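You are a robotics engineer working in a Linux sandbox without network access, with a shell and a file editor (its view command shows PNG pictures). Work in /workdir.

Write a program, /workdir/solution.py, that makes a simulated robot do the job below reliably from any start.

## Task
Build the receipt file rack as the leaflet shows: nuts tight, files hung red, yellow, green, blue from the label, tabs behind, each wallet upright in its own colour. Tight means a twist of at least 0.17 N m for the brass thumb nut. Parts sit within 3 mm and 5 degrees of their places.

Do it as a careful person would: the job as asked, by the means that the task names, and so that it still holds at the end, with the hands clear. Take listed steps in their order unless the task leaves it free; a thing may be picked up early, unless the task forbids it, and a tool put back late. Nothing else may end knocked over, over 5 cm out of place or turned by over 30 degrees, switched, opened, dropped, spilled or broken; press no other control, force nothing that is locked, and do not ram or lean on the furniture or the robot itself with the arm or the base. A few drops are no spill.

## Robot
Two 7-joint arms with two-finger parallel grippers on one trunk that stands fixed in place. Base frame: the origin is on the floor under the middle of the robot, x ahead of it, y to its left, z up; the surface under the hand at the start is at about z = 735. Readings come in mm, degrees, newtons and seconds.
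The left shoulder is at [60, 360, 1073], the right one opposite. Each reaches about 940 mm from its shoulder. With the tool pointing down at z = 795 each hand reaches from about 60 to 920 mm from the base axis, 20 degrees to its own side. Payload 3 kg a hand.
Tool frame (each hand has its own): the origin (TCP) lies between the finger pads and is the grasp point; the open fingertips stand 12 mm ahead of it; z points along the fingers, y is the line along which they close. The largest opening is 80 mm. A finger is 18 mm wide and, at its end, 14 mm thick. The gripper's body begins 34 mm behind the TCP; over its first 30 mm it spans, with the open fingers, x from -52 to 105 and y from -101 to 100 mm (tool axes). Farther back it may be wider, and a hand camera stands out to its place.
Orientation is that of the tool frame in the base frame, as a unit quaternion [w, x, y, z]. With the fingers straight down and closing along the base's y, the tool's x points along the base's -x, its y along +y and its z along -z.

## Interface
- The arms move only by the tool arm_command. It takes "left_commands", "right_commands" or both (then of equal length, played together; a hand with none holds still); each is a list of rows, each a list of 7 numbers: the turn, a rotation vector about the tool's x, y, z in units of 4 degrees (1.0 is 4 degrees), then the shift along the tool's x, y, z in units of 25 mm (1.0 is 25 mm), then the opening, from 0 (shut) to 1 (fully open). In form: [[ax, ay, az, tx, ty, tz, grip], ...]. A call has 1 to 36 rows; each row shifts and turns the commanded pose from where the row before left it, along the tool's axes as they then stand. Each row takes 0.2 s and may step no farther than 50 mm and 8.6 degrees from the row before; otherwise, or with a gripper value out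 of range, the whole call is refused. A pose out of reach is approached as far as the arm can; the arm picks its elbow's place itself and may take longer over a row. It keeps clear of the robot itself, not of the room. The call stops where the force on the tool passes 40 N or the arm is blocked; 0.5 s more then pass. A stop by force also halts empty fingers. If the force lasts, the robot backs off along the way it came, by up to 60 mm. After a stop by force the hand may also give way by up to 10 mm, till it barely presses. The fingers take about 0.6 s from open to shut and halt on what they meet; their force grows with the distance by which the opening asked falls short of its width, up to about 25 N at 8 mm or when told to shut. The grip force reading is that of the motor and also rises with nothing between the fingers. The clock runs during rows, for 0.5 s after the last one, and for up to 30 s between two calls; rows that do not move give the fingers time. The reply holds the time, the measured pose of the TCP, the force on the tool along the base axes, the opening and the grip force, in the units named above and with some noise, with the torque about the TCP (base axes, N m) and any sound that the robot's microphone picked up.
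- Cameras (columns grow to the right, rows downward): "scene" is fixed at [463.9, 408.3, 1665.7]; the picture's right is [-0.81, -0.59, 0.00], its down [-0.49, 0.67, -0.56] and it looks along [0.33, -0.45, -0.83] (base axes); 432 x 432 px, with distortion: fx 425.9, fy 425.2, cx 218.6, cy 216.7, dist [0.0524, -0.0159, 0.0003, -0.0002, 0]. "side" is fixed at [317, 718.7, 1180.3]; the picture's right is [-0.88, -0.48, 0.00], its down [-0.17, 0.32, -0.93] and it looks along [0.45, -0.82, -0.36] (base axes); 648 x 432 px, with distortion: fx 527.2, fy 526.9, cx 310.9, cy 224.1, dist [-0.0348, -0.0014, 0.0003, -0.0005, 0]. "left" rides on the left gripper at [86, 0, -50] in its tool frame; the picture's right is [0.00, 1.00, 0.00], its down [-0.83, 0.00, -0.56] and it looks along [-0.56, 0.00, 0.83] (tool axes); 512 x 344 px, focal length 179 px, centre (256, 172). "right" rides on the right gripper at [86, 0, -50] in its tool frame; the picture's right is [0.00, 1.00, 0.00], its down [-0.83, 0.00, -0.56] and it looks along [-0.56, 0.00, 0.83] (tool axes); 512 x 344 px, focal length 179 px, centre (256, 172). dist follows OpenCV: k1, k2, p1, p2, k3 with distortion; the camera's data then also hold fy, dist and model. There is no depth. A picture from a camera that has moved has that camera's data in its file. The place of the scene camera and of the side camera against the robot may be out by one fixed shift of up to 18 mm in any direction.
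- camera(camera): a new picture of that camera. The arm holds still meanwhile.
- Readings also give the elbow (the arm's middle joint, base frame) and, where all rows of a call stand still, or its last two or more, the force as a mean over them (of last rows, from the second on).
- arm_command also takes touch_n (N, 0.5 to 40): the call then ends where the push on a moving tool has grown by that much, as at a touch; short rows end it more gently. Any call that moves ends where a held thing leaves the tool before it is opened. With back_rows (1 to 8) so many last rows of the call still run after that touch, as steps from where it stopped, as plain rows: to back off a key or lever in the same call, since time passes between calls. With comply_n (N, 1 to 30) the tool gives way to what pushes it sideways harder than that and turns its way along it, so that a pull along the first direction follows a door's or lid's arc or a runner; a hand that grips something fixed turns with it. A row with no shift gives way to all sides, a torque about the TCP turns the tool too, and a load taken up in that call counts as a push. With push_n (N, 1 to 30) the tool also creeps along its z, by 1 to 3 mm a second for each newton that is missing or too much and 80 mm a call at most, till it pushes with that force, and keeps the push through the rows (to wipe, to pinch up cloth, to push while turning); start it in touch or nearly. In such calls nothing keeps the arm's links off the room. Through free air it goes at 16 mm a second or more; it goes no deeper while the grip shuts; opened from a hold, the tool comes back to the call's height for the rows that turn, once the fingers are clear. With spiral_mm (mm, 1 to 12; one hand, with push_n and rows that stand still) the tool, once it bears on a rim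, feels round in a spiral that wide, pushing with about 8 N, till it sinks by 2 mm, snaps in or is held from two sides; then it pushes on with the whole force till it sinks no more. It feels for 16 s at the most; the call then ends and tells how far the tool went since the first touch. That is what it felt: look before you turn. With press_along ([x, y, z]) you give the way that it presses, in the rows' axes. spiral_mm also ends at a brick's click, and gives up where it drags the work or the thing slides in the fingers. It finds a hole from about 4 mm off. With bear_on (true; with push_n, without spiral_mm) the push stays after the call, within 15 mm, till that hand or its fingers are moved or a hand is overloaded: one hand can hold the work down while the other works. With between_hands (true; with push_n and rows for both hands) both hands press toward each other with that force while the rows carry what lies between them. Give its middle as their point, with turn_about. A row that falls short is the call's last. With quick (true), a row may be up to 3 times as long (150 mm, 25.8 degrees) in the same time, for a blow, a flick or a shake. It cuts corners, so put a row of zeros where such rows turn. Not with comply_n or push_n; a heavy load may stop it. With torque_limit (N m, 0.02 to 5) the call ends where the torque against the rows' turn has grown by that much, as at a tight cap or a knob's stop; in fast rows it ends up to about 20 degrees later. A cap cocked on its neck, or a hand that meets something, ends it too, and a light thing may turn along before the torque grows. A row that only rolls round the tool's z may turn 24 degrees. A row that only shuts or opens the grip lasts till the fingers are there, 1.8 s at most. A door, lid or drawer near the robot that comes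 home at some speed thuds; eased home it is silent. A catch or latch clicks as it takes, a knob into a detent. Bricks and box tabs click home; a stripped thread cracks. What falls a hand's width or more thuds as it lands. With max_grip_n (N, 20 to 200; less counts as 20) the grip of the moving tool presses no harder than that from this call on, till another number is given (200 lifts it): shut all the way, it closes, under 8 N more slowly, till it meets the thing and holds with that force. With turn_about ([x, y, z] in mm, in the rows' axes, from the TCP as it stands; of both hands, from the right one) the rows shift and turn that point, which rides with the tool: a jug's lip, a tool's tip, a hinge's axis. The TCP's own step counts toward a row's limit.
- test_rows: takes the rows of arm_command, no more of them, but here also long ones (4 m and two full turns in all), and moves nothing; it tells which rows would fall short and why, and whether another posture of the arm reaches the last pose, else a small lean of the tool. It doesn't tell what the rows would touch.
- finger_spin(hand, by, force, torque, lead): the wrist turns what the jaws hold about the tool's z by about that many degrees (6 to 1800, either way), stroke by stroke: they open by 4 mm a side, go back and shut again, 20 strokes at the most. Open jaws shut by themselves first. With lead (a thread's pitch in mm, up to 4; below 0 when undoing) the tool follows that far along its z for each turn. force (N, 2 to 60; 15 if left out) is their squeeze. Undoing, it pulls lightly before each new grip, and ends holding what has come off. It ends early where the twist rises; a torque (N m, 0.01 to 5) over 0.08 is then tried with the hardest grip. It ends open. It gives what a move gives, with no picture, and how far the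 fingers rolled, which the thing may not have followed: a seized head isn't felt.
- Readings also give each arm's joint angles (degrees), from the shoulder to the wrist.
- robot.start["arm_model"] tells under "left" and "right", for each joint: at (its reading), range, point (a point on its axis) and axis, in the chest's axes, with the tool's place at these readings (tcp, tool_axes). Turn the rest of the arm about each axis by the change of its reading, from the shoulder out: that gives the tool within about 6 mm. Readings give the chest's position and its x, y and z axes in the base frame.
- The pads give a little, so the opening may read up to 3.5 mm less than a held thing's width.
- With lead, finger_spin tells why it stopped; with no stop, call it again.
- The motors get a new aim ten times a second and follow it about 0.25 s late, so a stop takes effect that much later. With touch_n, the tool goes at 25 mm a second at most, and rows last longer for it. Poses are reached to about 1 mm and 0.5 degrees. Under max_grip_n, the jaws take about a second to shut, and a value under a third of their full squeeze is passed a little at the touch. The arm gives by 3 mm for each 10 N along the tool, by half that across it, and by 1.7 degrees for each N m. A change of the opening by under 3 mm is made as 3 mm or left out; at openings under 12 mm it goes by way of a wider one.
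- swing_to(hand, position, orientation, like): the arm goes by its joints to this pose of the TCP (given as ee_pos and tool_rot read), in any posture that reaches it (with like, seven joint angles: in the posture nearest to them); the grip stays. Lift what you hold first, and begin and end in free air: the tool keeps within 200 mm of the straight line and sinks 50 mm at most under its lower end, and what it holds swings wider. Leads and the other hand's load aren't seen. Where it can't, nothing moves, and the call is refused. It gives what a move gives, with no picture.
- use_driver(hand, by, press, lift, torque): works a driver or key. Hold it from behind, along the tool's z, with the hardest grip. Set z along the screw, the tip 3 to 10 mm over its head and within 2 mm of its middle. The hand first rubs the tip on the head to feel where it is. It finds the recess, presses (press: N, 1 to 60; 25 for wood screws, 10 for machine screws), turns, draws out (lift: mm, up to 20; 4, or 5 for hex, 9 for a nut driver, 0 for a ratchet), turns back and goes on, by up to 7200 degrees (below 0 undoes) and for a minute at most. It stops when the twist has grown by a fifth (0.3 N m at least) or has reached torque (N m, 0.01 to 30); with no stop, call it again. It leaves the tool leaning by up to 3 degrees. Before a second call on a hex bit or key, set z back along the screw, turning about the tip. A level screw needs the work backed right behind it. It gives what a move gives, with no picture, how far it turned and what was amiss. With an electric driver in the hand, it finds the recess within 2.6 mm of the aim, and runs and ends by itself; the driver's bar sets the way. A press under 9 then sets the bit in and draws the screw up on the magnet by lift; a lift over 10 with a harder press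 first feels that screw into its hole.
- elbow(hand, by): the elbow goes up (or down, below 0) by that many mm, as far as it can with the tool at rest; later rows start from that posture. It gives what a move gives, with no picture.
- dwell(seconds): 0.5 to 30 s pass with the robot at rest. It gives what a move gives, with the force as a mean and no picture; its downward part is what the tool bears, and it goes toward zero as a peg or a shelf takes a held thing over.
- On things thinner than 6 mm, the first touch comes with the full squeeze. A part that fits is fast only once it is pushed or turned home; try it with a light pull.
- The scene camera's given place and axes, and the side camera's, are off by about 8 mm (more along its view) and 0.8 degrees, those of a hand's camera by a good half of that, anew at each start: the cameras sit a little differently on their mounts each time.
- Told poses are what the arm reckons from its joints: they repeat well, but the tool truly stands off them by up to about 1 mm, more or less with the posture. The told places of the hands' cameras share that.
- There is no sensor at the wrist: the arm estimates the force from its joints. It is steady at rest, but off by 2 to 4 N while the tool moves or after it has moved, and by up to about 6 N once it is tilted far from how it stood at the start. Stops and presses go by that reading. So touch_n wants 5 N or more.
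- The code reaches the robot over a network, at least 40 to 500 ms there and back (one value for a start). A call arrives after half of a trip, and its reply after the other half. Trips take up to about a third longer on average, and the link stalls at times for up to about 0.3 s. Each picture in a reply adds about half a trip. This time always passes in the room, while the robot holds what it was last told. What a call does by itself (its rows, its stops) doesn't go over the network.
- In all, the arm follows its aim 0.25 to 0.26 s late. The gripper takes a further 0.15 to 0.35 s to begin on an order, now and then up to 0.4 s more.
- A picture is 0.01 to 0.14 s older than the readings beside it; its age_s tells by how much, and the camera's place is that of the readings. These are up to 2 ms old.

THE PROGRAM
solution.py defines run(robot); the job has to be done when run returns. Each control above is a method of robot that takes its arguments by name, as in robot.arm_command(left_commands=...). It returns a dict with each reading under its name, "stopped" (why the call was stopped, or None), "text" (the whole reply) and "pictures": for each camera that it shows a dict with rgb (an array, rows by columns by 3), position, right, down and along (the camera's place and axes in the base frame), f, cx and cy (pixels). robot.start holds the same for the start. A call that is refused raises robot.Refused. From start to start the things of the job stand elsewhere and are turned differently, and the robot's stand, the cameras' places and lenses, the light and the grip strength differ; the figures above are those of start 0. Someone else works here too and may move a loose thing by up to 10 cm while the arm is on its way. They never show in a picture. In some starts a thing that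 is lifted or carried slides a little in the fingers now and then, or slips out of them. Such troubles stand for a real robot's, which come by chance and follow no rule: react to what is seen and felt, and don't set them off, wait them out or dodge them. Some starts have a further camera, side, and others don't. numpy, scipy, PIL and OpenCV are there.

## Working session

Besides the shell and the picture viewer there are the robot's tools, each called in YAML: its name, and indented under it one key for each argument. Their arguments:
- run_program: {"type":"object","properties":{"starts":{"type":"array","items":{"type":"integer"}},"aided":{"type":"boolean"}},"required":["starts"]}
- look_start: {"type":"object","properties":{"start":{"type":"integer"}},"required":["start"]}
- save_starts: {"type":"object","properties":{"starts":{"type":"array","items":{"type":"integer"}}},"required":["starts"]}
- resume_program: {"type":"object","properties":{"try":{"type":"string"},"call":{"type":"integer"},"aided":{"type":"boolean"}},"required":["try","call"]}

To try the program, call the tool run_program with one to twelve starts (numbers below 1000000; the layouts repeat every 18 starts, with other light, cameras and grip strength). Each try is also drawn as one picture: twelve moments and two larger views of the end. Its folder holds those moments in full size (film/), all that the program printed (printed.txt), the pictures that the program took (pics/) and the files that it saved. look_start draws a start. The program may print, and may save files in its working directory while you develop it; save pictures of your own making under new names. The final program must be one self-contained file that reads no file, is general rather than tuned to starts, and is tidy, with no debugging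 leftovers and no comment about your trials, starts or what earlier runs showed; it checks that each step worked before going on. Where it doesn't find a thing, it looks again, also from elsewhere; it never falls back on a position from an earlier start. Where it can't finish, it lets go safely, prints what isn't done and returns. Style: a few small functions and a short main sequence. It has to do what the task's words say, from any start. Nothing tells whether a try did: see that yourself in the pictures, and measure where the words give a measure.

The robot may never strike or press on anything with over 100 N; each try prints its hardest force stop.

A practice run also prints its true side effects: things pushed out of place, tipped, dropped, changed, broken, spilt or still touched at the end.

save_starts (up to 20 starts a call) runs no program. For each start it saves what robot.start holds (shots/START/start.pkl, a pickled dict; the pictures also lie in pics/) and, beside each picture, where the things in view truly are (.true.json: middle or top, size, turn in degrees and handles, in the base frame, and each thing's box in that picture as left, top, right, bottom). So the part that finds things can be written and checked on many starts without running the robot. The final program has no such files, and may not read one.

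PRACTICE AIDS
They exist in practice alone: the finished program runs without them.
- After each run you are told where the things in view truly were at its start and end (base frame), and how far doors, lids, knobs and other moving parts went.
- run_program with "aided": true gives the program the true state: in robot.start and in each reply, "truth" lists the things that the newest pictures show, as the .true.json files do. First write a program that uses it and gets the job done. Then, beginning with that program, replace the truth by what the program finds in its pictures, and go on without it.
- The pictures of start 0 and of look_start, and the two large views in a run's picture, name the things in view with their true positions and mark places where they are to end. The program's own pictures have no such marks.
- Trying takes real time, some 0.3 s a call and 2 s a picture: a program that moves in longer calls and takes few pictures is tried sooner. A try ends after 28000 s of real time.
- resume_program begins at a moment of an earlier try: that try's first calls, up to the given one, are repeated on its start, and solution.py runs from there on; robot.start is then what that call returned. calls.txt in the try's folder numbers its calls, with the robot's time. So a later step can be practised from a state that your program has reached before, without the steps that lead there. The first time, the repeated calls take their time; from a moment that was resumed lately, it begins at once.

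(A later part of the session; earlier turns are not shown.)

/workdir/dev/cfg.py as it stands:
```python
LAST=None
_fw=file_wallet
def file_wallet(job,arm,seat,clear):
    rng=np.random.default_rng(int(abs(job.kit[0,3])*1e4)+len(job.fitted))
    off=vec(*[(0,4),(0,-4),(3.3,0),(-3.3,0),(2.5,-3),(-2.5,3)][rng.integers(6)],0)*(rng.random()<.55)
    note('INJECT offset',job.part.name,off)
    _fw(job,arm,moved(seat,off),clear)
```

```bash
cd /workdir; sed -n '/checkpoint 10/,$p' runs/080_start162/log.txt | cut -c1-190 | head -130
```

```text
[270] == checkpoint 10 call 270 t 333.3
[274] base 274 [772.79 -85.22 765.97   0.11] 1.0
[278] locate nut 278 [630.38 279.84 758.    -0.1 ] 0.98 0.77
[281] locate nut 281 [630.93 279.98 758.    -0.11] 1.0 0.93
[284]   l 4 touch_n=5 at [630.5  279.6  760.37] err [-0.39 -0.41 -0.11] [ 0.2 -0.5  0.1] f [-1.7  1.   0.3] t [-0.05 -0.3  -0.13] w 28.7 
[290] sight nut 290 [ 0.28  0.23 -0.09  0.    0.71 -0.07] 0.81
[293]   l 5 touch_n=5 at [855.    21.4  930.27] err [0.41 0.44 2.54] [-0.4 -0.  -0.2] f [-0.9  1.   1.4] t [-0.11 -0.14  0.05] w 21.8 row 5 (left hand): TOUCH; the commanded pose now lies on
[293] nut on [0. 0. 0.] [  0.67   0.7  161.71] 0.09
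[294]   l 6 push_n=6 at [855.4   20.4  930.07] err [ 0.82 -0.55 -0.2 ] [-0.4 -0.1 -0.3] f [-2.5  2.5  5.1] t [-0.1  -0.52 -0.01] w 21.8 
[299] catch 296 299 [-0.3  0.4  2.5] 11.77 7.78
[300]   l 10 push_n=6 at [855.8   21.3  929.77] err [ 1.21  0.35 -0.97] [-0.4 -0.3  0.2] f [-1.8 -0.3  5.6] t [ 0.09 -0.31  0.1 ] w 21.8 
[305] nut 305 [ -0.06  -0.13 161.93] 0.78 0.68
[317] nut 317 [ -0.08  -0.18 160.35] 0.76 0.75
[329] nut 329 [ -0.07  -0.16 158.26] 0.76 0.7
[341] nut 341 [ -0.12  -0.28 157.02] 0.76 0.64
[353] twist 0.07
[356] twist 0.11
[359] twist 0.07
[362] twist 0.25
[365] twist 0.18
[367] == checkpoint 11 call 367 t 586.0
[370] base 370 [772.94 -85.1  765.97   0.1 ] 1.0
[374] locate nut 374 [645.55 238.28 758.    -0.06] 0.94 0.82
[377] locate nut 377 [645.87 237.79 758.    -0.06] 1.0 0.86
[379]   l 5 touch_n=5 at [646.7  237.1  761.27] err [ 0.86 -0.65  0.73] [ 0.2  0.  -0.2] f [-1.2  1.6  0.3] t [-0.06 -0.34 -0.01] w 29.3 
[385] sight nut 385 [-0.01  0.73 -1.07 -0.    0.   -0.18] 0.78
[387]   l 5 touch_n=5 at [691.4   20.2  931.37] err [ 0.65 -0.56  2.64] [ 0.  -0.2 -0.3] f [-1.1  2.1  3.4] t [ 0.07 -0.36 -0.1 ] w 21.8 
[387] nut on [0. 0. 0.] [  0.4    0.14 161.83] 1.07
[391]   l 5 touch_n=5 at [691.2   18.4  932.27] err [ 0.45 -0.06  3.48] [-0.  -0.1 -0.1] f [-1.3  2.6  0.1] t [-0.08 -0.31 -0.06] w 21.8 row 5 (left hand): TOUCH; the commanded pose now lies
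[391] nut on [ 0.  -2.3  0. ] [  0.2   -1.66 162.73] 1.07
[392]   l 6 push_n=6 at [690.6   18.2  932.07] err [-0.17 -0.26 -0.2 ] [-0.  -0.1  0.4] f [-1.6  1.3  5.2] t [ 0.1  -0.45 -0.03] w 21.8 
[397] catch 394 397 [0.  0.7 4.1] 13.85 15.7
[401]   l 5 touch_n=5 at [691.5   22.3  932.37] err [ 0.7  -0.76  3.63] [ 0.1 -0.1  0.2] f [0.4 2.5 0.7] t [-0.17 -0.07 -0.04] w 21.8 row 5 (left hand): TOUCH; the commanded pose now lies on
[401] nut on [0.  2.3 0. ] [  0.49   2.25 162.83] 1.07
[402]   l 6 push_n=6 at [691.4   23.1  932.07] err [ 0.67  0.07 -0.3 ] [ 0.1 -0.1  0.1] f [-1.4  0.3  4.9] t [ 0.02 -0.25  0.06] w 21.8 
[407] catch 404 407 [-0.2 -0.6  5.1] 24.59 22.2
[408]   l 15 push_n=6 at [692.3   21.4  932.07] err [1.5  0.67 0.35] [-0.3  0.   0.1] f [-2.7  1.8  5.3] t [ 0.02 -0.57  0.08] w 21.8 
[409]    TEXT heard: thud
[413] nut 413 [  0.12   0.23 164.68] 0.0 0.39
[413] the near left nut: the nut is not on its stud
[413]   where nut_height:1154 <- tighten:1214 <- set_nut:1238 <- attempt:1900
[413] REPORT left [691.  21. 930. -28.  25.  -0.] False
[413] REPORT right [ 480. -350. 1040.    0.   -0.    0.] False
[414] TRUTH []
[417] swing left [-0.3   0.8  -0.13] 0.16 [0.8, -20.0, 0.4, 144.8, 0.3, 55.2, 1.1]
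[427] match nut [421, 424, 427] [630.58 105.74 754.16 -93.68   0.23  -0.07] 1.0 1.0 0.74
[436] match nut [430, 433, 436, 421, 424, 427] [630.42 106.01 753.25 -99.18   0.45  -0.25] 0.99 0.99 0.84
[436] flips [0.5 0.5 4.  4. ]
[436] hunted nut [630.44 106.04 758.49   5.81  -0.36  -0.37] 0.51
[439] base 439 [772.77 -85.01 765.97   0.15] 1.0
[443] locate nut 443 [631.03 105.8  758.    -0.  ] 1.0 0.8
[446] locate nut 446 [631.24 105.83 758.     0.  ] 1.0 0.93
[448]   l 4 touch_n=5 at [631.2  105.6  760.27] err [-0.05 -0.23 -0.26] [ 0.4  0.  -0.3] f [-2.3  2.3 -1.1] t [-0.19 -0.36  0.03] w 29.0 
[454] sight nut 454 [-0.22  0.56  0.44  0.    1.   -0.01] 0.73
[456]   l 5 touch_n=5 at [690.8   20.3  929.97] err [ 0.33 -0.52  2.77] [ 0.1  0.  -0.3] f [-0.4  3.4  1. ] t [-0.12 -0.28 -0.15] w 21.8 row 5 (left hand): TOUCH; the commanded pose now lies
[456] nut on [0. 0. 0.] [ -0.09  -0.01 161.95] -0.45
[457]   l 6 push_n=6 at [690.4   20.2  929.87] err [-0.09 -0.59 -0.1 ] [-0.1 -0.4 -0.2] f [-0.5  3.6  5.8] t [-0.18 -0.32 -0.13] w 21.8 
[462] catch 459 462 [ 0.3 -0.1  4.9] 14.13 3.61
[463]   l 15 push_n=6 at [690.9   19.7  929.47] err [ 0.4  -1.05 -0.76] [ 0.1 -0.5 -0.2] f [-3.3  1.5  5.3] t [-0.04 -0.38  0.32] w 21.8 
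[468] nut 468 [  0.18   0.34 161.73] 0.77 0.8
[480] nut 480 [ -0.05  -0.1  157.79] 0.81 0.82
[489] twist 0.09
[492] twist 0.1
[495] twist 0.09
[498] twist 0.15
[501] twist 0.06
[504] nut 504 [  0.24   0.44 155.73] 0.82 0.73
[510] twist 0.02
[513] twist 0.17
[516] twist 0.01
[519] twist 0.06
[522] twist 0.07
[525] nut 525 [  0.08   0.16 156.1 ] 0.81 0.68
[531] twist -0.02
[534] twist 0.23
[537] twist 0.02
[540] twist 0.06
[543] twist 0.14
[545] == checkpoint 12 call 545 t 881.2
[548] base 548 [773.31 -85.03 765.97  -0.13] 1.0
[552] locate nut 552 [630.26 163.7  758.    -0.23] 1.0 0.82
[555] locate nut 555 [631.34 164.02 758.    -0.23] 1.0 0.93
[557]   l 4 touch_n=5 at [631.1  164.2  761.27] err [-0.26  0.21  0.75] [0.3 0.2 0.2] f [-3.4  2.5  0.4] t [-0.14 -0.41  0.05] w 29.3 
[561]   l 5 touch_n=5.0 at [610.1  -85.2  761.07] err [-0.54  0.12  3.54] [0.1 0.  0.1] f [-2.1  3.8  4.6] t [ 0.   -0.2  -0.02] w 21.8 
[564] swing left [-0.4  -0.1  -0.13] 0.26 [0.9, -20.0, 0.5, 144.8, 0.3, 55.3, 0.9]
[568] locate nut 568 [609.91 -84.43 758.57   0.  ] 0.99 0.82
[571] locate nut 571 [609.46 -84.53 758.57   0.02] 1.0 0.86
[573]   r 4 touch_n=5 at [610.19 -84.82 761.27] err [ 0.73 -0.34  0.2 ] [-0.1  0.  -0.1] f [ 0.5 -0.5 -0.4] t [ 0.32 -0.03 -0.03] w 29.3 
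[579] sight nut 579 [-0.    0.1   0.21  0.   -0.    0.06] 0.81
[581]   r 5 touch_n=5 at [ 855.79 -192.32  930.97] err [ 0.69 -1.09  3.55] [ 0.   0.2 -0.2] f [ 0.6 -2.1  0.6] t [0.37 0.01 0.23] w 21.8 row 5 (right hand): TOUCH; the commanded pose now lie
[581] nut on [0. 0. 0.] [  0.62  -1.06 162.71] -0.21
[582]   r 6 push_n=6 at [ 856.09 -191.12  930.57] err [ 1.01  0.1  -0.41] [ 0.1 -0.1 -0.3] f [-0.2 -2.4  5.8] t [ 0.35 -0.02  0.14] w 21.8 
[587] catch 584 587 [-0.6 -0.3  2.6] 16.86 5.67
[588]   r 15 push_n=6 at [ 855.99 -191.72  929.87] err [ 0.94 -0.51 -0.57] [-0.  -0.4 -0.4] f [-0.6 -1.9  6. ] t [ 0.26  0.22 -0.07] w 21.8 
[593] nut 593 [  0.04  -0.19 161.65] 0.76 0.89
[605] nut 605 [  0.08  -0.38 159.22] 0.79 0.7
[617] nut 617 [  0.04  -0.21 156.19] 0.79 0.73
[624] twist 0.02
[627] twist 0.24
[630] twist 0.09
[633] twist 0.17
[636] twist 0.08
[638] == checkpoint 13 call 638 t 1123.9
[640] swing right [-0.01 -0.12 -0.43] 0.26 [-0.1, -20.1, 1.5, 144.9, 0.5, 55.1, 1.0]
[643] base 643 [773.09 -84.87 765.96  -0.14] 1.0
[647] locate nut 647 [584.19  68.76 758.     0.63] 0.0 0.25
[650] locate nut 650 [587.25  67.75 758.    -0.45] 0.0 0.32
[653] locate nut 653 [587.68  75.2  758.    -0.  ] 0.0 0.3
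[653] the near right nut: the nut is not in sight
[653]   where seek:650 <- take_nut:1096 <- fetch_nut:1112 <- set_nut:1233 <- attempt:1900
[653] REPORT left [560. 155. 960.  -0.  -0.   0.] False
[653] REPORT right [ 480. -350. 1040.    0.    0.   -0.] False
[654] TRUTH []
[657] swing left [-0.5  -1.4  -0.03] 0.23 [-0.1, -20.2, 1.5, 145.0, 0.7, 55.0, 1.0]
[667] match nut [661, 664, 667] [702.06  93.49 756.37  80.7  -89.6  169.45] 0.97 0.96 0.53
[676] match nut [670, 673, 676, 661, 664, 667] [703.03  93.88 755.93 -76.53 -89.69  20.64] 0.99 0.85 0.68
[676] flips [-672.48 -672.09 -793.19 -792.83]
[676] hunted nut [703.69  99.09 755.9   -7.17   0.11 -90.29] 90.29
[678] swing left [ 0.2  -0.1   0.07] 0.16 [0.7, -19.9, 0.6, 144.7, 0.3, 55.3, 1.2]
[678] rake green file 18.76 -49.53 -17.45
[680]   l 8 touch_n=5 at [805.7  135.2  889.47] err [-0.36 -1.22  0.5 ] [-0.  -0.2 -0.1] f [-2.   1.5 -1.2] t [-0.03 -0.33  0.03] w 12.5 
[693] match nut [687, 690, 693] [623.42 102.23 755.79  -3.84  -0.32 -89.05] 1.0 0.95 0.77
[702] match nut [696, 699, 702, 687, 690, 693] [623.57 102.14 755.61  -5.68   0.77 -88.86] 0.99 0.95 0.78
[702] flips [-793.71 -792.04 -576.59 -579.14]
[702] hunted nut [624.09 107.36 755.71  -5.68   0.77 -88.86] 88.86
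[704] swing left [0.   0.4  0.37] 0.28 [1.3, -20.0, 0.0, 144.8, 0.1, 55.1, 1.4]
[705] test 7 every row is in reach
[705] slide right [617.28  91.75 778.73   0.    -0.     0.  ] [  -0. -159.    0.]
[707]   r 21 touch_n=5 at [617.09  92.48 777.97] err [-0.14  0.71 11.23] [ 0.   0.1 -0. ] f [ 1.1 -2.   0.4] t [0.33 0.14 0.01] w 0.0 row 18 (right hand): TOUCH; the commanded pose now lies 
[708]   r 4 push_n=7 at [617.29  92.58 777.67] err [ 0.    0.82 -0.3 ] [ 0.1 -0.1 -0.1] f [ 0.7 -3.8  6.6] t [0.36 0.09 0.02] w 0.0 
```

```bash
cd /workdir; echo LAST=None > dev/cfg.py; wc -l src/*; cat src/40_weight.py; cat src/30_job.py
```

```text
  103 src/00_head.py
  146 src/10_arm.py
  267 src/20_vision.py
   69 src/25_kit.py
  281 src/30_job.py
   78 src/40_weight.py
   75 src/50_posts.py
   47 src/55_rails.py
  175 src/60_nuts.py
  134 src/70_files.py
   82 src/80_wallets.py
  401 src/85_strays.py
   67 src/90_main.py
 1925 total
# ---------------------------------------------------------------- weight

WEIGHT_GRIP = hand(-8, 0, -2, 0, 22)


def take_weight(job, arm):
    """Picks the weight up, after sliding it out from where the wallets or the wall hinder the arm."""
    arm.grip = 80.
    T = seek(arm, WEIGHT, job.loose, [(130, 6), (220, 6), FIX, (90, 9), FIX], hand(560, job.loose[1, 3], 1000))
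    for _ in range(5):
        T = T if abs(yaw_of(T) + 15) < 90 else T @ pose(yaw=180)
        tool = T @ WEIGHT_GRIP
        foremost = apply(tool, HAND[:3, 0])[..., 0].max()
        by = vec(min(0, job.kit[0, 3] - 87 - foremost), max(0, 25 - off_wall(job, tool)), 0)
        hindered = np.linalg.norm(by) > 3
        if hindered:
            arm.move(hand(*at(T) + (-20, 0, 130), 0, 15))
        else:
            arm.move(moved(tool, (0, 0, 160)), moved(tool, (0, 0, 90)))
        seen = seek(arm, WEIGHT, T, [(110, 5), (110, 5), FIX, (90, 9), FIX], arm.aim)
        if distance(seen, T) > 12 or abs(yaw_of(inv(T) @ seen)) > 8:
            arm.move(raised(arm.aim, 930))
        elif hindered:
            drag(arm, at(seen), by + 4 * unit(by), 18)
            seen, arm.grip = moved(seen, by), 80.
        else:
            return grasp(job, arm, seen, WEIGHT_GRIP)
        T = seen
    raise Trouble("the weight cannot be got at")


def carry_weight(job, arm, seat):
    """Goes round the posts, over the rails, to just above the pocket."""
    lane = job.kit @ pose(-205, -40, 70)
    arm.glide(raised(arm.aim, lane[2, 3] - 33), step=15)
    arm.glide(shifted_to(arm.aim, lane[0, 3], arm.aim[1, 3]), shifted_to(arm.aim, *at(lane)[:2]),
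              shifted_to(holding_at(arm, moved(seat, (0, 0, 36))), lane[0, 3], lane[1, 3] + 60), step=25)


def lower_weight(job, arm):
    """Dips one corner of the held weight into the pocket, nests it there, and levels the rest."""
    def corner(x, y, z, pitch, tip):
        return holding_at(arm, job.base @ pose(*POCKET + (x - 25.7, y - 65.7, z), 0, pitch)
                          @ pose(0, 0, 0, 90, tip) @ pose(65, -25, 30))

    for _ in range(3):
        arm.move(corner(3, 4, 20, 8, 3), corner(3, 4, 7, 8, 3), step=25)
        sight(job, arm)
        arm.move(corner(3, 4, 5, 8, 3), within=1.5)
        if not arm.meets(corner(3, 4, -4, 8, 3)):
            arm.glide(corner(3, -1, -4, 8, 3), corner(3, -.5, -4, 8, 0), corner(-.7, -.5, -4, 8, 0), step=2, turn=1)
            pitch = reachable(arm, (2, 3, 4, 5, 6, 7, 8), lambda pitch: corner(0, 0, -11, pitch, 0))
            arm.feel(corner(-.3, 0, -10.5, pitch, 0), 8, 1)
            arm.open(64)
            return arm.move(moved(arm.aim, (0, 0, 40)))
    raise Trouble("the weight does not go into its pocket")


def set_weight(job):
    arm = job.use(job.right)
    arm.grip = 80.
    arm.move(raised(arm.aim, 950), job.base @ hand(-70, 0, 130, 0, 10))
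    find_base(job, arm.look())
    seat = pose(*POCKET + (0, 0, 14), 90)
    if distance(job.loose, job.base @ seat) > 8:
        arm.move(hand(560, job.base[1, 3] - 100, 1000))
        take_weight(job, arm)
        carry_weight(job, arm, job.base @ seat)
        lower_weight(job, arm)
    arm.move(job.base @ hand(*at(seat) + (-15, 0, 50), 0, 20))
    high = probe(arm, apply(job.base, at(seat) - (5, 0, 0)), 20)
    note("weight high", high)  #dev
    arm.glide(moved(arm.aim, (0, 0, 40)))
    if abs(high) > 2.5:
        raise Trouble("the weight does not lie flat in its pocket")
    return seat


# ---------------------------------------------------------------- finding and handling parts

class Job:
    """The two arms and what is known of the parts."""

    def __init__(self, robot):
        self.robot, self.left, self.right = robot, Arm(self, robot, "left"), Arm(self, robot, "right")
        self.base = self.kit = None                     # the base's pose now and at first
        self.stock, self.fitted = [], []                # (part, pose): in the room, and on the base
        self.part = self.origin = self.loose = None     # the part in work, where it was kept and where it is

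    def use(self, arm):
        """Clears the middle for one arm."""
        park(self.left if arm is self.right else self.right)
        if abs(arm.joints[0]) > 70:
            park(arm)
        return arm

    def elbow_room(self, arm):
        """How far the elbow may swing out before the arm comes near the wall on the right."""
        return arm.elbow[1] - (-420 if self.kit is None else self.kit[1, 3] - 480)

    def others(self):
        """All parts but the one in work, with their poses."""
        return [(BASE, self.base), *self.stock, *((part, self.base @ T) for part, T in self.fitted)]


def park(arm):
    home = hand(480, arm.side * 350, 1040)
    if distance(arm.aim, home) > 60:
        up = reachable(arm, [moved(raised(arm.aim, 1000), (-back, 0, 0)) for back in range(0, 50, 5)])
        try:
            arm.move(up, moved(home, (100, -50 * arm.side, 20)))
        except Trouble:
            if arm.tool[2, 3] < 970 and arm.tool[0, 3] > 660:
                raise
            if arm.tool[2, 3] < 970:
                arm.move(shifted_to(arm.aim, 430, arm.aim[1, 3]))       # a wound-up wrist needs free air to swing in
    if distance(arm.aim, home) > 5 or abs(arm.joints[0]) > 25:
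        arm.swing(home)


def reachable(arm, choices, tool=lambda T: T):
    """The first choice that the arm reaches with ease, or else the last."""
    return next((choice for choice in choices if arm.slack(tool(choice)) > 5), choices[-1])


def locate(view, part, guess, ranges):
    """The pose of a part that stands on a level surface near a guess, or None."""
    T, full = search(view, part, guess, ranges)
    edges = part.edges(T, view)
    x, share = fit([view], lambda x, _: placed(edges, T @ pose(x[0], x[1], 0, x[2])), (3, 3, 3), (3, 2, 1.5))
    T = T @ pose(x[0], x[1], 0, x[2])
    note("locate", part.name, view.call, six(T)[:4], full, share)  #dev
    return T if min(full, share) > .4 and full + share > 1.1 else None


def seek(arm, part, guess, ranges, stand):
    """Looks for a part from a stand and, if need be, from beside it."""
    for aside in ((0, 0, 0), (-30, 50, 30), (-30, -50, 30)):
        arm.move(moved(stand, aside))
        T = locate(arm.look(), part, guess, ranges)
        if T is not None:
            return T
    raise Trouble(f"the {part.name} is not in sight")


def grasp(job, arm, T, grip, rise=20.):
    """Comes down on the part with the hand at grip in the part's frame, and takes hold."""
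    job.loose = T
    arm.move(moved(T @ grip, (0, 0, rise)), within=1.5)
    if arm.meets(T @ grip, 5, 5):
        raise Trouble(f"the fingers came down on the {job.part.name}")
    arm.shut(job.part.thickness, grip)


def holding_at(arm, T):
    """The tool pose that puts the held part at T."""
    return T @ inv(arm.load)


def sight(job, arm):
    """Measures how the held part sits in the fingers; it may have slid down and turned since it was taken."""
    def refined(T, spans, slack=1.):
        edges = part.edges(T, view)
        x, share = fit([view], lambda x, _: placed(edges, T @ pivot @ pose(*x) @ inv(pivot)),
                       (along / 4, across, slack * min(down, 10) / 3, .3, slack * pitch / 4, across), spans)
        T = T @ pivot @ pose(*x) @ inv(pivot)
        return share + .06 * (slack < 1) - .1 * (at(inv(arm.tool @ arm.load) @ T)[2] > 4), T

    view, part, T, pivot = arm.look(), job.part, arm.tool @ arm.load, pose(*at(inv(arm.load)))
    along, across, down, pitch = part.play
    view.blocks += [(hook, T) for hook in HOOKS if part in FILES.values()]
    found, _ = search(view, part, T @ pose(z=-.45 * down), [(along, 1), FIX, (.63 * down, 1), FIX, (pitch, 1)], pivot)
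    share, T = max(refined(T, (3, 2, 2), .2), refined(T, (10, 6, 3, 2)), refined(T, (4, 3, 2)),
                   refined(found, (3, 2, 2)), key=lambda fit: fit[0])
    note("sight", part.name, view.call, six(inv(arm.tool @ arm.load) @ T), share)  #dev
    if share < .5:
        raise Trouble(f"the {part.name} cannot be made out in the fingers")
    arm.load = inv(arm.tool) @ T
    view.blocks.append((part.shape, T))
    return view


def probe(arm, point, pitch=15.):
    """Lowers the shut fingertips on a point and tells by how much the surface lies higher."""
    touch = hand(*point + (0, 0, 12 * np.cos(np.radians(pitch)) + 9 * np.sin(np.radians(pitch))), 0, pitch)
    arm.grip = 0.
    arm.move(raised(touch, arm.aim[2, 3]), moved(touch, (0, 0, 14)), within=1.5)
    if not arm.feel(moved(touch, (0, 0, -9)), 5, 2):
        raise Trouble("a part is not where it was seen")
    return arm.tool[2, 3] - touch[2, 3]


def drag(arm, top, by, force):
    """Slides a flat part along under the shut fingertips."""
    probe(arm, top, 25)
    arm.press(arm.aim, force)
    arm.press(moved(arm.aim, by), force)
    arm.glide(moved(arm.aim, (0, 0, 10)), moved(arm.aim, (0, 0, 120)))


# ---------------------------------------------------------------- keeping clear

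HAND = np.array([block((-28, 28), (-103, 103), (-100, -35)), block((-55, -26), (-20, 20), (-100, -32)),
                 block((26, 107), (-22, 22), (-80, -43)), block((-55, 55), (-55, 55), (-260, -100))])


def swollen(boxes, margin):
    return boxes + margin * np.sign(boxes - boxes.mean((-3, -2), keepdims=True))


@lru_cache(None)
def hand_blocks(opening, margin):
    """Boxes round the body, the camera, the wrist and the fingers."""
    fingers = [block((-10, 10), side * (opening / 2 + vec(0, thick)), zs) for side in (1, -1)
               for thick, zs in ((14.5, (-8, 12.5)), (20, (-20, -8)), (28, (-37, -20)))]
    return swollen(np.array([*HAND, *fingers]), margin)


def obstacles(job):
    return np.array([*apply(job.kit, FURNITURE), *(box for part, T in job.others() for box in apply(T, part.boxes))])


def collide(ones, others):
    """Whether any of some boxes overlaps any of some others."""
    ones, others = ones.reshape(-1, 8, 3), others.reshape(-1, 8, 3)
    i, j = np.nonzero(np.all((ones.min(1)[:, None] < others.max(1)) & (ones.max(1)[:, None] > others.min(1)), -1))
    if len(i) == 0:
        return False
    first, second = (corners[:, [1, 3, 4]] - corners[:, :1] for corners in (ones[i], others[j]))
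    axes = np.concatenate([first, second, np.cross(first[:, :, None], second[:, None]).reshape(-1, 9, 3)], 1)
    a, b = ones[i] @ axes.swapaxes(1, 2), others[j] @ axes.swapaxes(1, 2)
    return not np.all(np.any((a.min(1) > b.max(1)) | (b.min(1) > a.max(1)), -1))


def off_wall(job, tool):
    """By how much the forearm keeps off the wall on the right."""
    return (at(tool) - 207 * tool[:3, 2])[1] - job.kit[1, 3] + 480


def fits(job, arm, tool, opening, things, margin=0):
    """Whether the arm can hold the hand at a pose without touching the things. The wrist hardly bends upward."""
    out = unit((at(tool) - arm.shoulder) * (1, 1, 0))
    turned = arm.side * (yaw_of(tool) - np.degrees(np.arctan2(out[1], out[0])))
    ahead, aside = out @ tool[:3, 2], out[0] * tool[1, 2] - out[1] * tool[0, 2]
    return (arm.slack(tool) > 3 and -125 < turned < 112 and (ahead < .6 or abs(aside) > .45)
            and arm.side * tool[1, 3] > -180 and off_wall(job, tool) > 0
            and not collide(apply(tool, hand_blocks(opening, margin)), things))


def passable(job, arm, start, end, opening, things, margin=0, load=None):
    """Whether the hand, and what it holds, can go straight from one pose to another."""
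    count = int(2 + distance(start, end) / 12 + angle(start, end) / 6)
    for share in sorted(np.linspace(0, 1, count), key=lambda share: -abs(share - .5)):
        tool = blend(start, end, share)
        if not fits(job, arm, tool, opening, things, margin) or (
                load is not None and collide(apply(tool @ load, swollen(job.part.bulk, margin)), things)):
            return False
    return True


def route(job, arm, start, end, opening, things, load=None):
    """The two corners of the lowest way up, across and down for the hand and its load, or None."""
    for height in np.arange(min(start[2, 3], end[2, 3]), 1130, 25):
        up, down = (raised(T, max(height, T[2, 3] + 22)) for T in (start, end))
        if not passable(job, arm, end, down, opening, things) or (
                load is not None and not passable(job, arm, moved(start, (0, 0, 4)), up, opening, things)):
            return None
        if passable(job, arm, up, down, opening, things, 9, load):
            return up, down


# ---------------------------------------------------------------- the base and the stock

def calibrate(job, arm):
    """Finds the base and, from several views of it, how the hand camera sits on its mount."""
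    arm.grip = 80.
    job.use(arm).move(raised(arm.aim, 1000), hand(580, arm.side * 20, 1060))
    arm.white = arm.white * arm.look().grey(vec(650, 0, MAT) + grid((70, 4), (500, 4), FIX))
    base = job.base
    if base is None:
        base = seek(arm, BASE, pose(780, 0, MAT + 22), [(150, 10), (200, 10), FIX, (30, 6), FIX], arm.aim)
    views = []
    for x, y, z, yaw, pitch in ((-120, 50, 200, 0, 0), (-80, 90, 200, -90, 0), (-130, 30, 210, 45, 0),
                                (-60, 20, 200, 0, 35), (-90, 20, 95, 0, 10)):
        arm.move(hand(*at(base) + (x, arm.side * y, z), arm.side * yaw, pitch))
        views.append(arm.look())

    def model(x, view):
        view.remount(x[:6])
        return placed(BASE_EDGES, moved(base @ pose(*x[6:10]), x[10:].reshape(-1, 3)[views.index(view)]))

    x, share = fit(views, model, (5, 5, 5, .5, .5, .5, 20, 20, .7, 5) + 15 * (.3,), (12, 8, 5, 3, 2, 2))
    note("calibrate", x[:10], share)  #dev
    if share < .6:
        job.base = None
        raise Trouble("the pictures of the base do not agree")
    seen = base @ pose(*x[6:10])
    if job.base is None or np.linalg.norm(x[6:8]) > 4:
        job.base = moved(seen, (0, 0, -x[8]))
    if job.kit is None:
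        job.kit = job.base
    arm.mount, arm.bias = x[:6], at(seen) - at(job.base)
    arm.aim = moved(arm.aim, -arm.bias)


def find_base(job, view, doubt=10.):
    """Corrects the base's pose from a view."""
    def refined(T):
        x, share = fit([view], lambda x, _: placed(BASE_EDGES, T @ pose(*x)),
                       (doubt, doubt, .05, doubt / 2), (min(8, 2 * doubt), 4, 3, 2, 2))
        note("base", view.call, six(T @ pose(*x))[:4], share)  #dev
        return T @ pose(*x), share

    view.blocks += [(part.shape, job.base @ T) for part, T in job.fitted]
    base, share = refined(job.base)
    if share < .5:
        base, share = refined(search(view, BASE, job.base, [(100, 5), (100, 5), FIX, (20, 4), FIX])[0])
    if share < .5:
        raise Trouble("the base is not in sight")
    job.base = base


def check_base(job, arm):
    """Has a fresh look at the base, from above the rack's full height."""
    arm.grip = 80.
    job.use(arm).move(raised(arm.aim, 1000), job.base @ hand(-90, 0, 230, 0, 15))
    find_base(job, arm.look())


def draw_base(job):
    """Pulls the base up to the rests of the rails, which brings its rear within reach."""
    arm = job.use(job.left if job.base[1, 3] > 0 else job.right)
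    arm.grip = 80.
    for _ in range(3):
        arm.move(raised(arm.aim, MAT + 132), job.base @ hand(-70, 0, 110, 0, 10))
        find_base(job, arm.look())
        if job.base[0, 3] < job.kit[0, 3] - 20:
            return
        inside = job.base @ hand(*POCKET + (-6, 0, 5), 0, 18)
        arm.move(moved(inside, (0, 0, 20)))
        if arm.feel(inside):
            continue
        arm.feel(shifted_to(inside, job.kit[0, 3] - 19, inside[1, 3]), 20)
        job.base = moved(job.base, (min(0, arm.tool[0, 3] - inside[0, 3] + 12.5), 0, 0))
        arm.move(moved(arm.aim, (4, 0, 0)), moved(arm.aim, (4, 0, 30)))
    raise Trouble("the base does not come forward")


def take_stock(job):
    """Notes where the posts and the rails are kept, and finds each file and each wallet by its colour."""
    job.stock = [*((POST, job.kit @ pose(x, -182, POST_TOP - 6)) for x in (-80, -25, 30, 85)),
                 *((RAIL, job.kit @ pose(x, 0, -8, 90)) for x in (-190, -143))]
    for arm, parts, row in ((job.left, FILES, pose(0, 300, 103)), (job.right, WALLETS, pose(0, -320, 114))):
        stand = job.kit @ row @ hand(-100, 0, 130, 0, 10)
        job.use(arm).move(raised(arm.aim, 1000), stand)
        for part in parts.values():
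            job.stock.append((part, seek(arm, part, job.kit @ row, [(100, 5), (200, 4), FIX, (20, 5), FIX], stand)))
```

```bash
cd /workdir; cat src/60_nuts.py; cat src/80_wallets.py
```

```text
# ---------------------------------------------------------------- nuts

THREAD = 6.2                    # length of the thread that a nut runs down, at 1 mm a turn
TIGHT = .17                     # twist of a tight nut, in N m
LEAN = 25.                      # pitch of the hand with which the far nuts are within reach
HANDOVER = pose(-190, 0, -8)    # a place between the rests that both arms reach

# A loose post leans in its socket, mostly across the rail, so its stud may stand at any of these spots.
SPOTS = sorted(grid((4, 2), (7, 1.15), FIX)[::2], key=lambda spot: np.hypot(2 * spot[0], spot[1]))


def nut_grip(yaw=0., pitch=LEAN):
    return hand(0, 0, 2.5, yaw, pitch)


def free_turns(job, arm, T):
    """The turns of an upright nut in which the usual grip has room."""
    turns, things = [pose(*at(T), yaw) for yaw in range(-50, 51, 10)], obstacles(job)
    return [T for T in turns if fits(job, arm, moved(T @ nut_grip(), (0, 0, 2)), 29, things)]


def take_nut(job, arm, ranges):
    """Takes a nut from the mat, with the fingers turned so that they miss its neighbours, and lifts it."""
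    def crowding(T):
        tips = apply(T, np.vstack([grid((10, 2), (7, 2), FIX) + y * Y for y in (-23, 23)]))
        return np.mean(arm.view.pick(brass, tips) * arm.view.pick(brass, tips - 10 * Z)) + abs(yaw_of(T)) / 2000

    arm.grip, T = 29., job.loose
    job.use(arm).move(raised(arm.aim, 960), hand(590, T[1, 3], 960))
    T = seek(arm, NUT, pose(*at(T)), ranges, hand(590, T[1, 3], 930))
    T = seek(arm, NUT, T, [(10, 2), (10, 2), FIX, FIX, FIX], moved(T @ nut_grip(), (-25, 0, 55)))
    job.loose, brass, turns = T, arm.view.likeness("brass"), free_turns(job, arm, T)
    if not turns:
        raise Trouble("the nut lies where the fingers have no room")
    grasp(job, arm, min(turns, key=crowding), nut_grip())
    arm.glide(moved(arm.aim, (0, 0, 20)), hand(job.kit[0, 3] - 190, T[1, 3], MAT + 45, 0, LEAN), step=25)


def fetch_nut(job, arm, socket):
    """The nuts lie on the left; for the right arm, the left one puts one down between the rests.

    A nut is carried round the open files, not over them.
    """
    place, carrier = job.kit @ HANDOVER, job.left
    if arm is job.left or distance(job.loose, place) > 30:
        take_nut(job, carrier, [(40, 4), (130, 4), FIX, FIX, FIX])
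    if carrier.holding and arm is job.right:
        down = holding_at(carrier, place)
        carrier.glide(moved(down, (0, 0, 28)), moved(down, (0, 0, 10)), step=25)
        carrier.feel(moved(down, (0, 0, -3)))
        carrier.open(36)
    if arm is job.right:
        take_nut(job, arm, [(20, 4), (20, 4), FIX, FIX, FIX])
    before = shifted_to(arm.aim, arm.aim[0, 3], apply(job.base, socket)[1])
    arm.glide(before, raised(before, 960), step=30)


def wrench(job, arm, socket, height, share, pitch):
    """The hand on a nut at that height, at a share from 1 to -1 of the widest stroke that it reaches."""
    def turned(swing):
        return pose(*point) @ nut_grip(heading + swing, pitch)

    point = apply(job.base, socket + (0, 0, height))
    heading = np.degrees(np.arctan2(*(point - arm.shoulder)[1::-1]))
    return turned(share * reachable(arm, range(60 if pitch else 90, 19, -2), turned))


def stroke(arm, end, back):
    """Grips, turns to the end pose, lets go and turns back; all about the upright through the nut."""
    rows, turn = [], 8.5 if end[2, 2] > -.99 else 20
    for grip, target in ((0., arm.aim), (0., end), (0., end), (32., end), (32., back)):
        arm.grip = grip
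        rows += arm.rows([target], turn=turn)
    arm.part_with()
    if arm.send(rows):
        raise Trouble("the hand met something while it turned a nut")


def nut_height(job, arm, socket, height):
    """Measures how high a nut stands on its stud."""
    view = arm.look()
    T, full = search(view, NUT, pose(*apply(job.base, socket + (0, 0, height)), yaw_of(arm.tool)),
                     [FIX, (2, 1), (6, 1), FIX, FIX])
    edges = NUT.edges(T, view)
    x, share = fit([view], lambda x, _: placed(edges, T @ pose(*x)), (.08, 1, 1), (3, 2, 1.5))
    note("nut", view.call, at(inv(job.base) @ T @ pose(*x)) - socket, full, share)  #dev
    if full < .6 or share < .4:
        raise Trouble("the nut is not on its stud")
    return at(inv(job.base) @ T @ pose(*x))[2]


def twist(arm):
    """Turns the nut on a little, and measures the twist that is still on the resting fingers till they open."""
    arm.shut(NUT.thickness, nut_grip())
    arm.holding = False
    arm.glide(about(at(arm.aim), -12 * Z) @ arm.aim)
    gripping = arm.torque[2]
    arm.open(32)
    note("twist", gripping - arm.torque[2])  #dev
    return gripping - arm.torque[2]


def catches(arm):
    """Gives a nut that touches its stud a small turn, and tells whether the rail then follows a light pull."""
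    arm.press(about(at(arm.aim), -20 * Z) @ arm.aim, 6)
    before, start = arm.look(), at(arm.tool)
    arm.glide(moved(arm.aim, (0, 0, 8)), step=2)
    after, points = arm.look(), (start - 25 * Z + grid((6, 1), (6, 1), (5, 1)))[None]
    was = sample(before.rgb, before.project(points))
    stayed, followed = (np.abs(sample(after.rgb, after.project(points + shift)) - was).mean()
                        for shift in (0, at(arm.tool) - start))
    note("catch", before.call, after.call, at(arm.tool) - start, stayed, followed)  #dev
    return followed < stayed


def start_nut(job, arm, socket):
    """Feels for the stud with the held nut till the thread catches, and draws the post upright with it."""
    def hold(spot, height, share):
        return moved(wrench(job, arm, socket + spot, NUT_TOP + THREAD + height, share, LEAN), (0, 0, slid))

    slid = 0
    arm.move(hold(0, 35, 0), hold(0, 14, 0))
    sight(job, arm)
    slid = at(inv(arm.load) @ inv(nut_grip()))[2]
    for spot in SPOTS:
        arm.move(hold(spot, 5, .8), within=1)
        touched = arm.feel(hold(spot, -3, .8), 5, 2)
        note("nut on", spot, at(inv(job.base) @ arm.tool @ arm.load) - socket, slid)  #dev
        if touched and catches(arm):
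            arm.press(hold(0, 0, -1), 6)
            return arm.open(32)
        arm.glide(raised(arm.aim, hold(0, 5, 0)[2, 3]))
    raise Trouble("a nut does not catch on its stud")


def tighten(job, arm, socket):
    """Runs a nut down its stud and turns on, with the full grip, till it holds the twist.

    Much of the twist goes out of the fingers as they come to rest. So a nut is also tight when
    they have slid round it, against a lesser reading, in three rounds.
    """
    def hold(share, pitch=LEAN if socket[0] > 0 else 0):
        return wrench(job, arm, socket, height, share, pitch)

    height, resisted = NUT_TOP + THREAD, 0
    for _ in range(12):
        arm.move(hold(0, LEAN))
        height = max(NUT_TOP, nut_height(job, arm, socket, height))
        arm.move(hold(1), within=1.5)
        gain = (yaw_of(hold(1)) - yaw_of(hold(-1))) / 360
        strokes = int((height - NUT_TOP + .5) / gain) + 1
        for _ in range(min(strokes, 8)):
            height = max(NUT_TOP, height - gain)
            stroke(arm, hold(-1), hold(1))
        if strokes <= 8:
            held = max(twist(arm) for _ in range(5))
            resisted += held > .07
            if held > TIGHT + .04 or resisted == 3:
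                return arm.move(moved(arm.aim, (0, 0, 30)), hand(*at(arm.aim) + (-60, 0, 60), 0, 15))
    raise Trouble("a nut does not become tight")


def set_nut(job, socket):
    arm, seat = job.left if socket[1] > 0 else job.right, pose(*socket + (0, 0, NUT_TOP))
    if distance(job.loose, job.base @ seat) > 12:
        check_base(job, job.left)
        fetch_nut(job, arm, socket)
        start_nut(job, arm, socket)
    else:
        arm.grip = 32.
        job.use(arm).move(raised(arm.aim, 980), wrench(job, arm, socket, NUT_TOP + 50, 0, LEAN))
    tighten(job, arm, socket)
    return seat


# ---------------------------------------------------------------- wallets

WALLET_GRIP = hand(-65, 0, -12, 0, 35)
CREEP = 1.3         # a wallet that is held at one end settles that far toward it

# What shows of a wallet above its file: its ends, its two dark bands and its top.
WALLET_FACE = np.vstack([*(line((x, 5, -3), (x, 5, -13), -X * x, ANY, 10) for x in (-81.5, 81.5)),
                         *(line((x + side, 5.5, -4), (x + side, 5.5, -14), -X * side, DARK, 5)
                           for x in (-60.7, 60.7) for side in (-1.7, 1.7)),
                         line((-80, -5.5, -.6), (80, -5.5, -.6), -Z, ANY, 12)])


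def take_wallet(job, arm):
    arm.grip = 28.
    T = find_in_row(job, arm)
    T = seek(arm, job.part, T, [(15, 1), (1, 1), FIX, FIX, FIX], arm.aim)       # its ends need a finer search
    arm.move(raised(T @ WALLET_GRIP, arm.aim[2, 3]))
    grasp(job, arm, T, WALLET_GRIP, 37)
    arm.glide(moved(arm.aim, (0, 0, 20)), step=8)
    arm.glide(moved(arm.aim, (0, 0, 218)), step=25)


def file_wallet(job, arm, seat, clear):
    """Lowers the held wallet into its file, till the fingertips are just above a height."""
    start = over(job, arm, seat, 172)
    arm.move(moved(start, (-40, -50, 0)), start, step=25, turn=6)
    lower(job, arm, seat, (150, 115, 80, 45))
    end = max(0, job.base[2, 3] + clear + 16.5 - over(job, arm, seat, 0)[2, 3])
    arm.meets(over(job, arm, seat, end), 5, 5)
    arm.move(arm.aim, within=.8)
    note("wallet", six(inv(job.base @ seat) @ arm.tool @ arm.load))  #dev
    arm.open(18)
    arm.move(moved(arm.aim, (0, 0, 45)))


def see_wallet(job, seat):
    """By how much the wallet that stands in its file is off its seat, or None if it does not stand there."""
    arm, T = job.use(job.right), job.base @ seat
    arm.move(raised(arm.aim, 985), job.base @ hand(seat[0, 3] - 20, 0, FILE_TOP + 75, 0, 33))
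    view = arm.look()
    like = view.likeness(job.part.colour)
    shown = max(view.pick(like, apply(T, grid((75, 5), FIX, FIX) + y * Y)).mean() for y in (-3, 0, 3))
    view.blocks += [(box, place) for part, place in job.others() if part in FLATS for box in part.boxes]
    places = T @ poses(grid((10, 1), (7, 1), FIX, FIX, FIX, FIX))
    T = places[np.argmax(support(view, WALLET_FACE[view.shows(apply(T, WALLET_FACE[:, :3]))], places))]
    x, share = fit([view], lambda x, _: placed(WALLET_FACE, T @ pose(*x)), (3, 3), (3, 2, 1.5))
    note("filed", view.call, shown, at(inv(job.base) @ T @ pose(*x)) - at(seat), share)  #dev
    return at(inv(job.base) @ T @ pose(*x)) - at(seat) if shown > .55 and share > .35 else None


def shift_wallet(job, seat, error):
    """Takes a wallet that is off its seat by a corner that no tab is next to, and moves it there."""
    arm = job.use(job.left if job.part.colour == "blue" else job.right)
    T, grip = job.base @ moved(seat, error * (.6, 1, 0)), pose(yaw=90 + 90 * arm.side) @ hand(-72, 0, 2, 0, 45)
    arm.grip = 20.
    arm.move(raised(arm.aim, 1000), raised(moved(T @ grip, -40 * X), 1000), moved(T @ grip, 30 * Z))
    grasp(job, arm, T, grip, 22)
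    arm.glide(moved(arm.aim, 2 * Z))
    arm.move(holding_at(arm, job.base @ moved(seat, 2 * Z)), step=2, within=.8)
    note("shifted", six(inv(job.base @ seat) @ arm.tool @ arm.load), arm.width)  #dev
    arm.open(18)
    arm.move(moved(arm.aim, (0, 0, 45)))


def set_wallet(job):
    """Files the wallet and corrects its place. Once the fingers have centred it, only its ends are judged."""
    arm, colour = job.use(job.right), job.part.colour
    place = next(T for part, T in job.fitted if part is FILES[colour])
    seat = pose((place[0, 3] + PLACES[colour]) / 2 - .2, place[1, 3] / 2, WALLET_TOP, 90)
    if job.loose is job.origin or see_wallet(job, seat) is None:
        take_wallet(job, arm)
        file_wallet(job, arm, moved(seat, CREEP * Y), FILE_TOP + 22 * (colour == "blue"))
    for allowed in ((2.1, 2.1), (5, 2.1), (8, 3)):
        error = see_wallet(job, seat)
        if error is None:
            raise Trouble(f"the {job.part.name} does not stand in its file")
        if np.linalg.norm(error[:2] / allowed) < 1:
            return seat
        shift_wallet(job, seat, error)
    raise Trouble(f"the {job.part.name} does not stay in its place")
```

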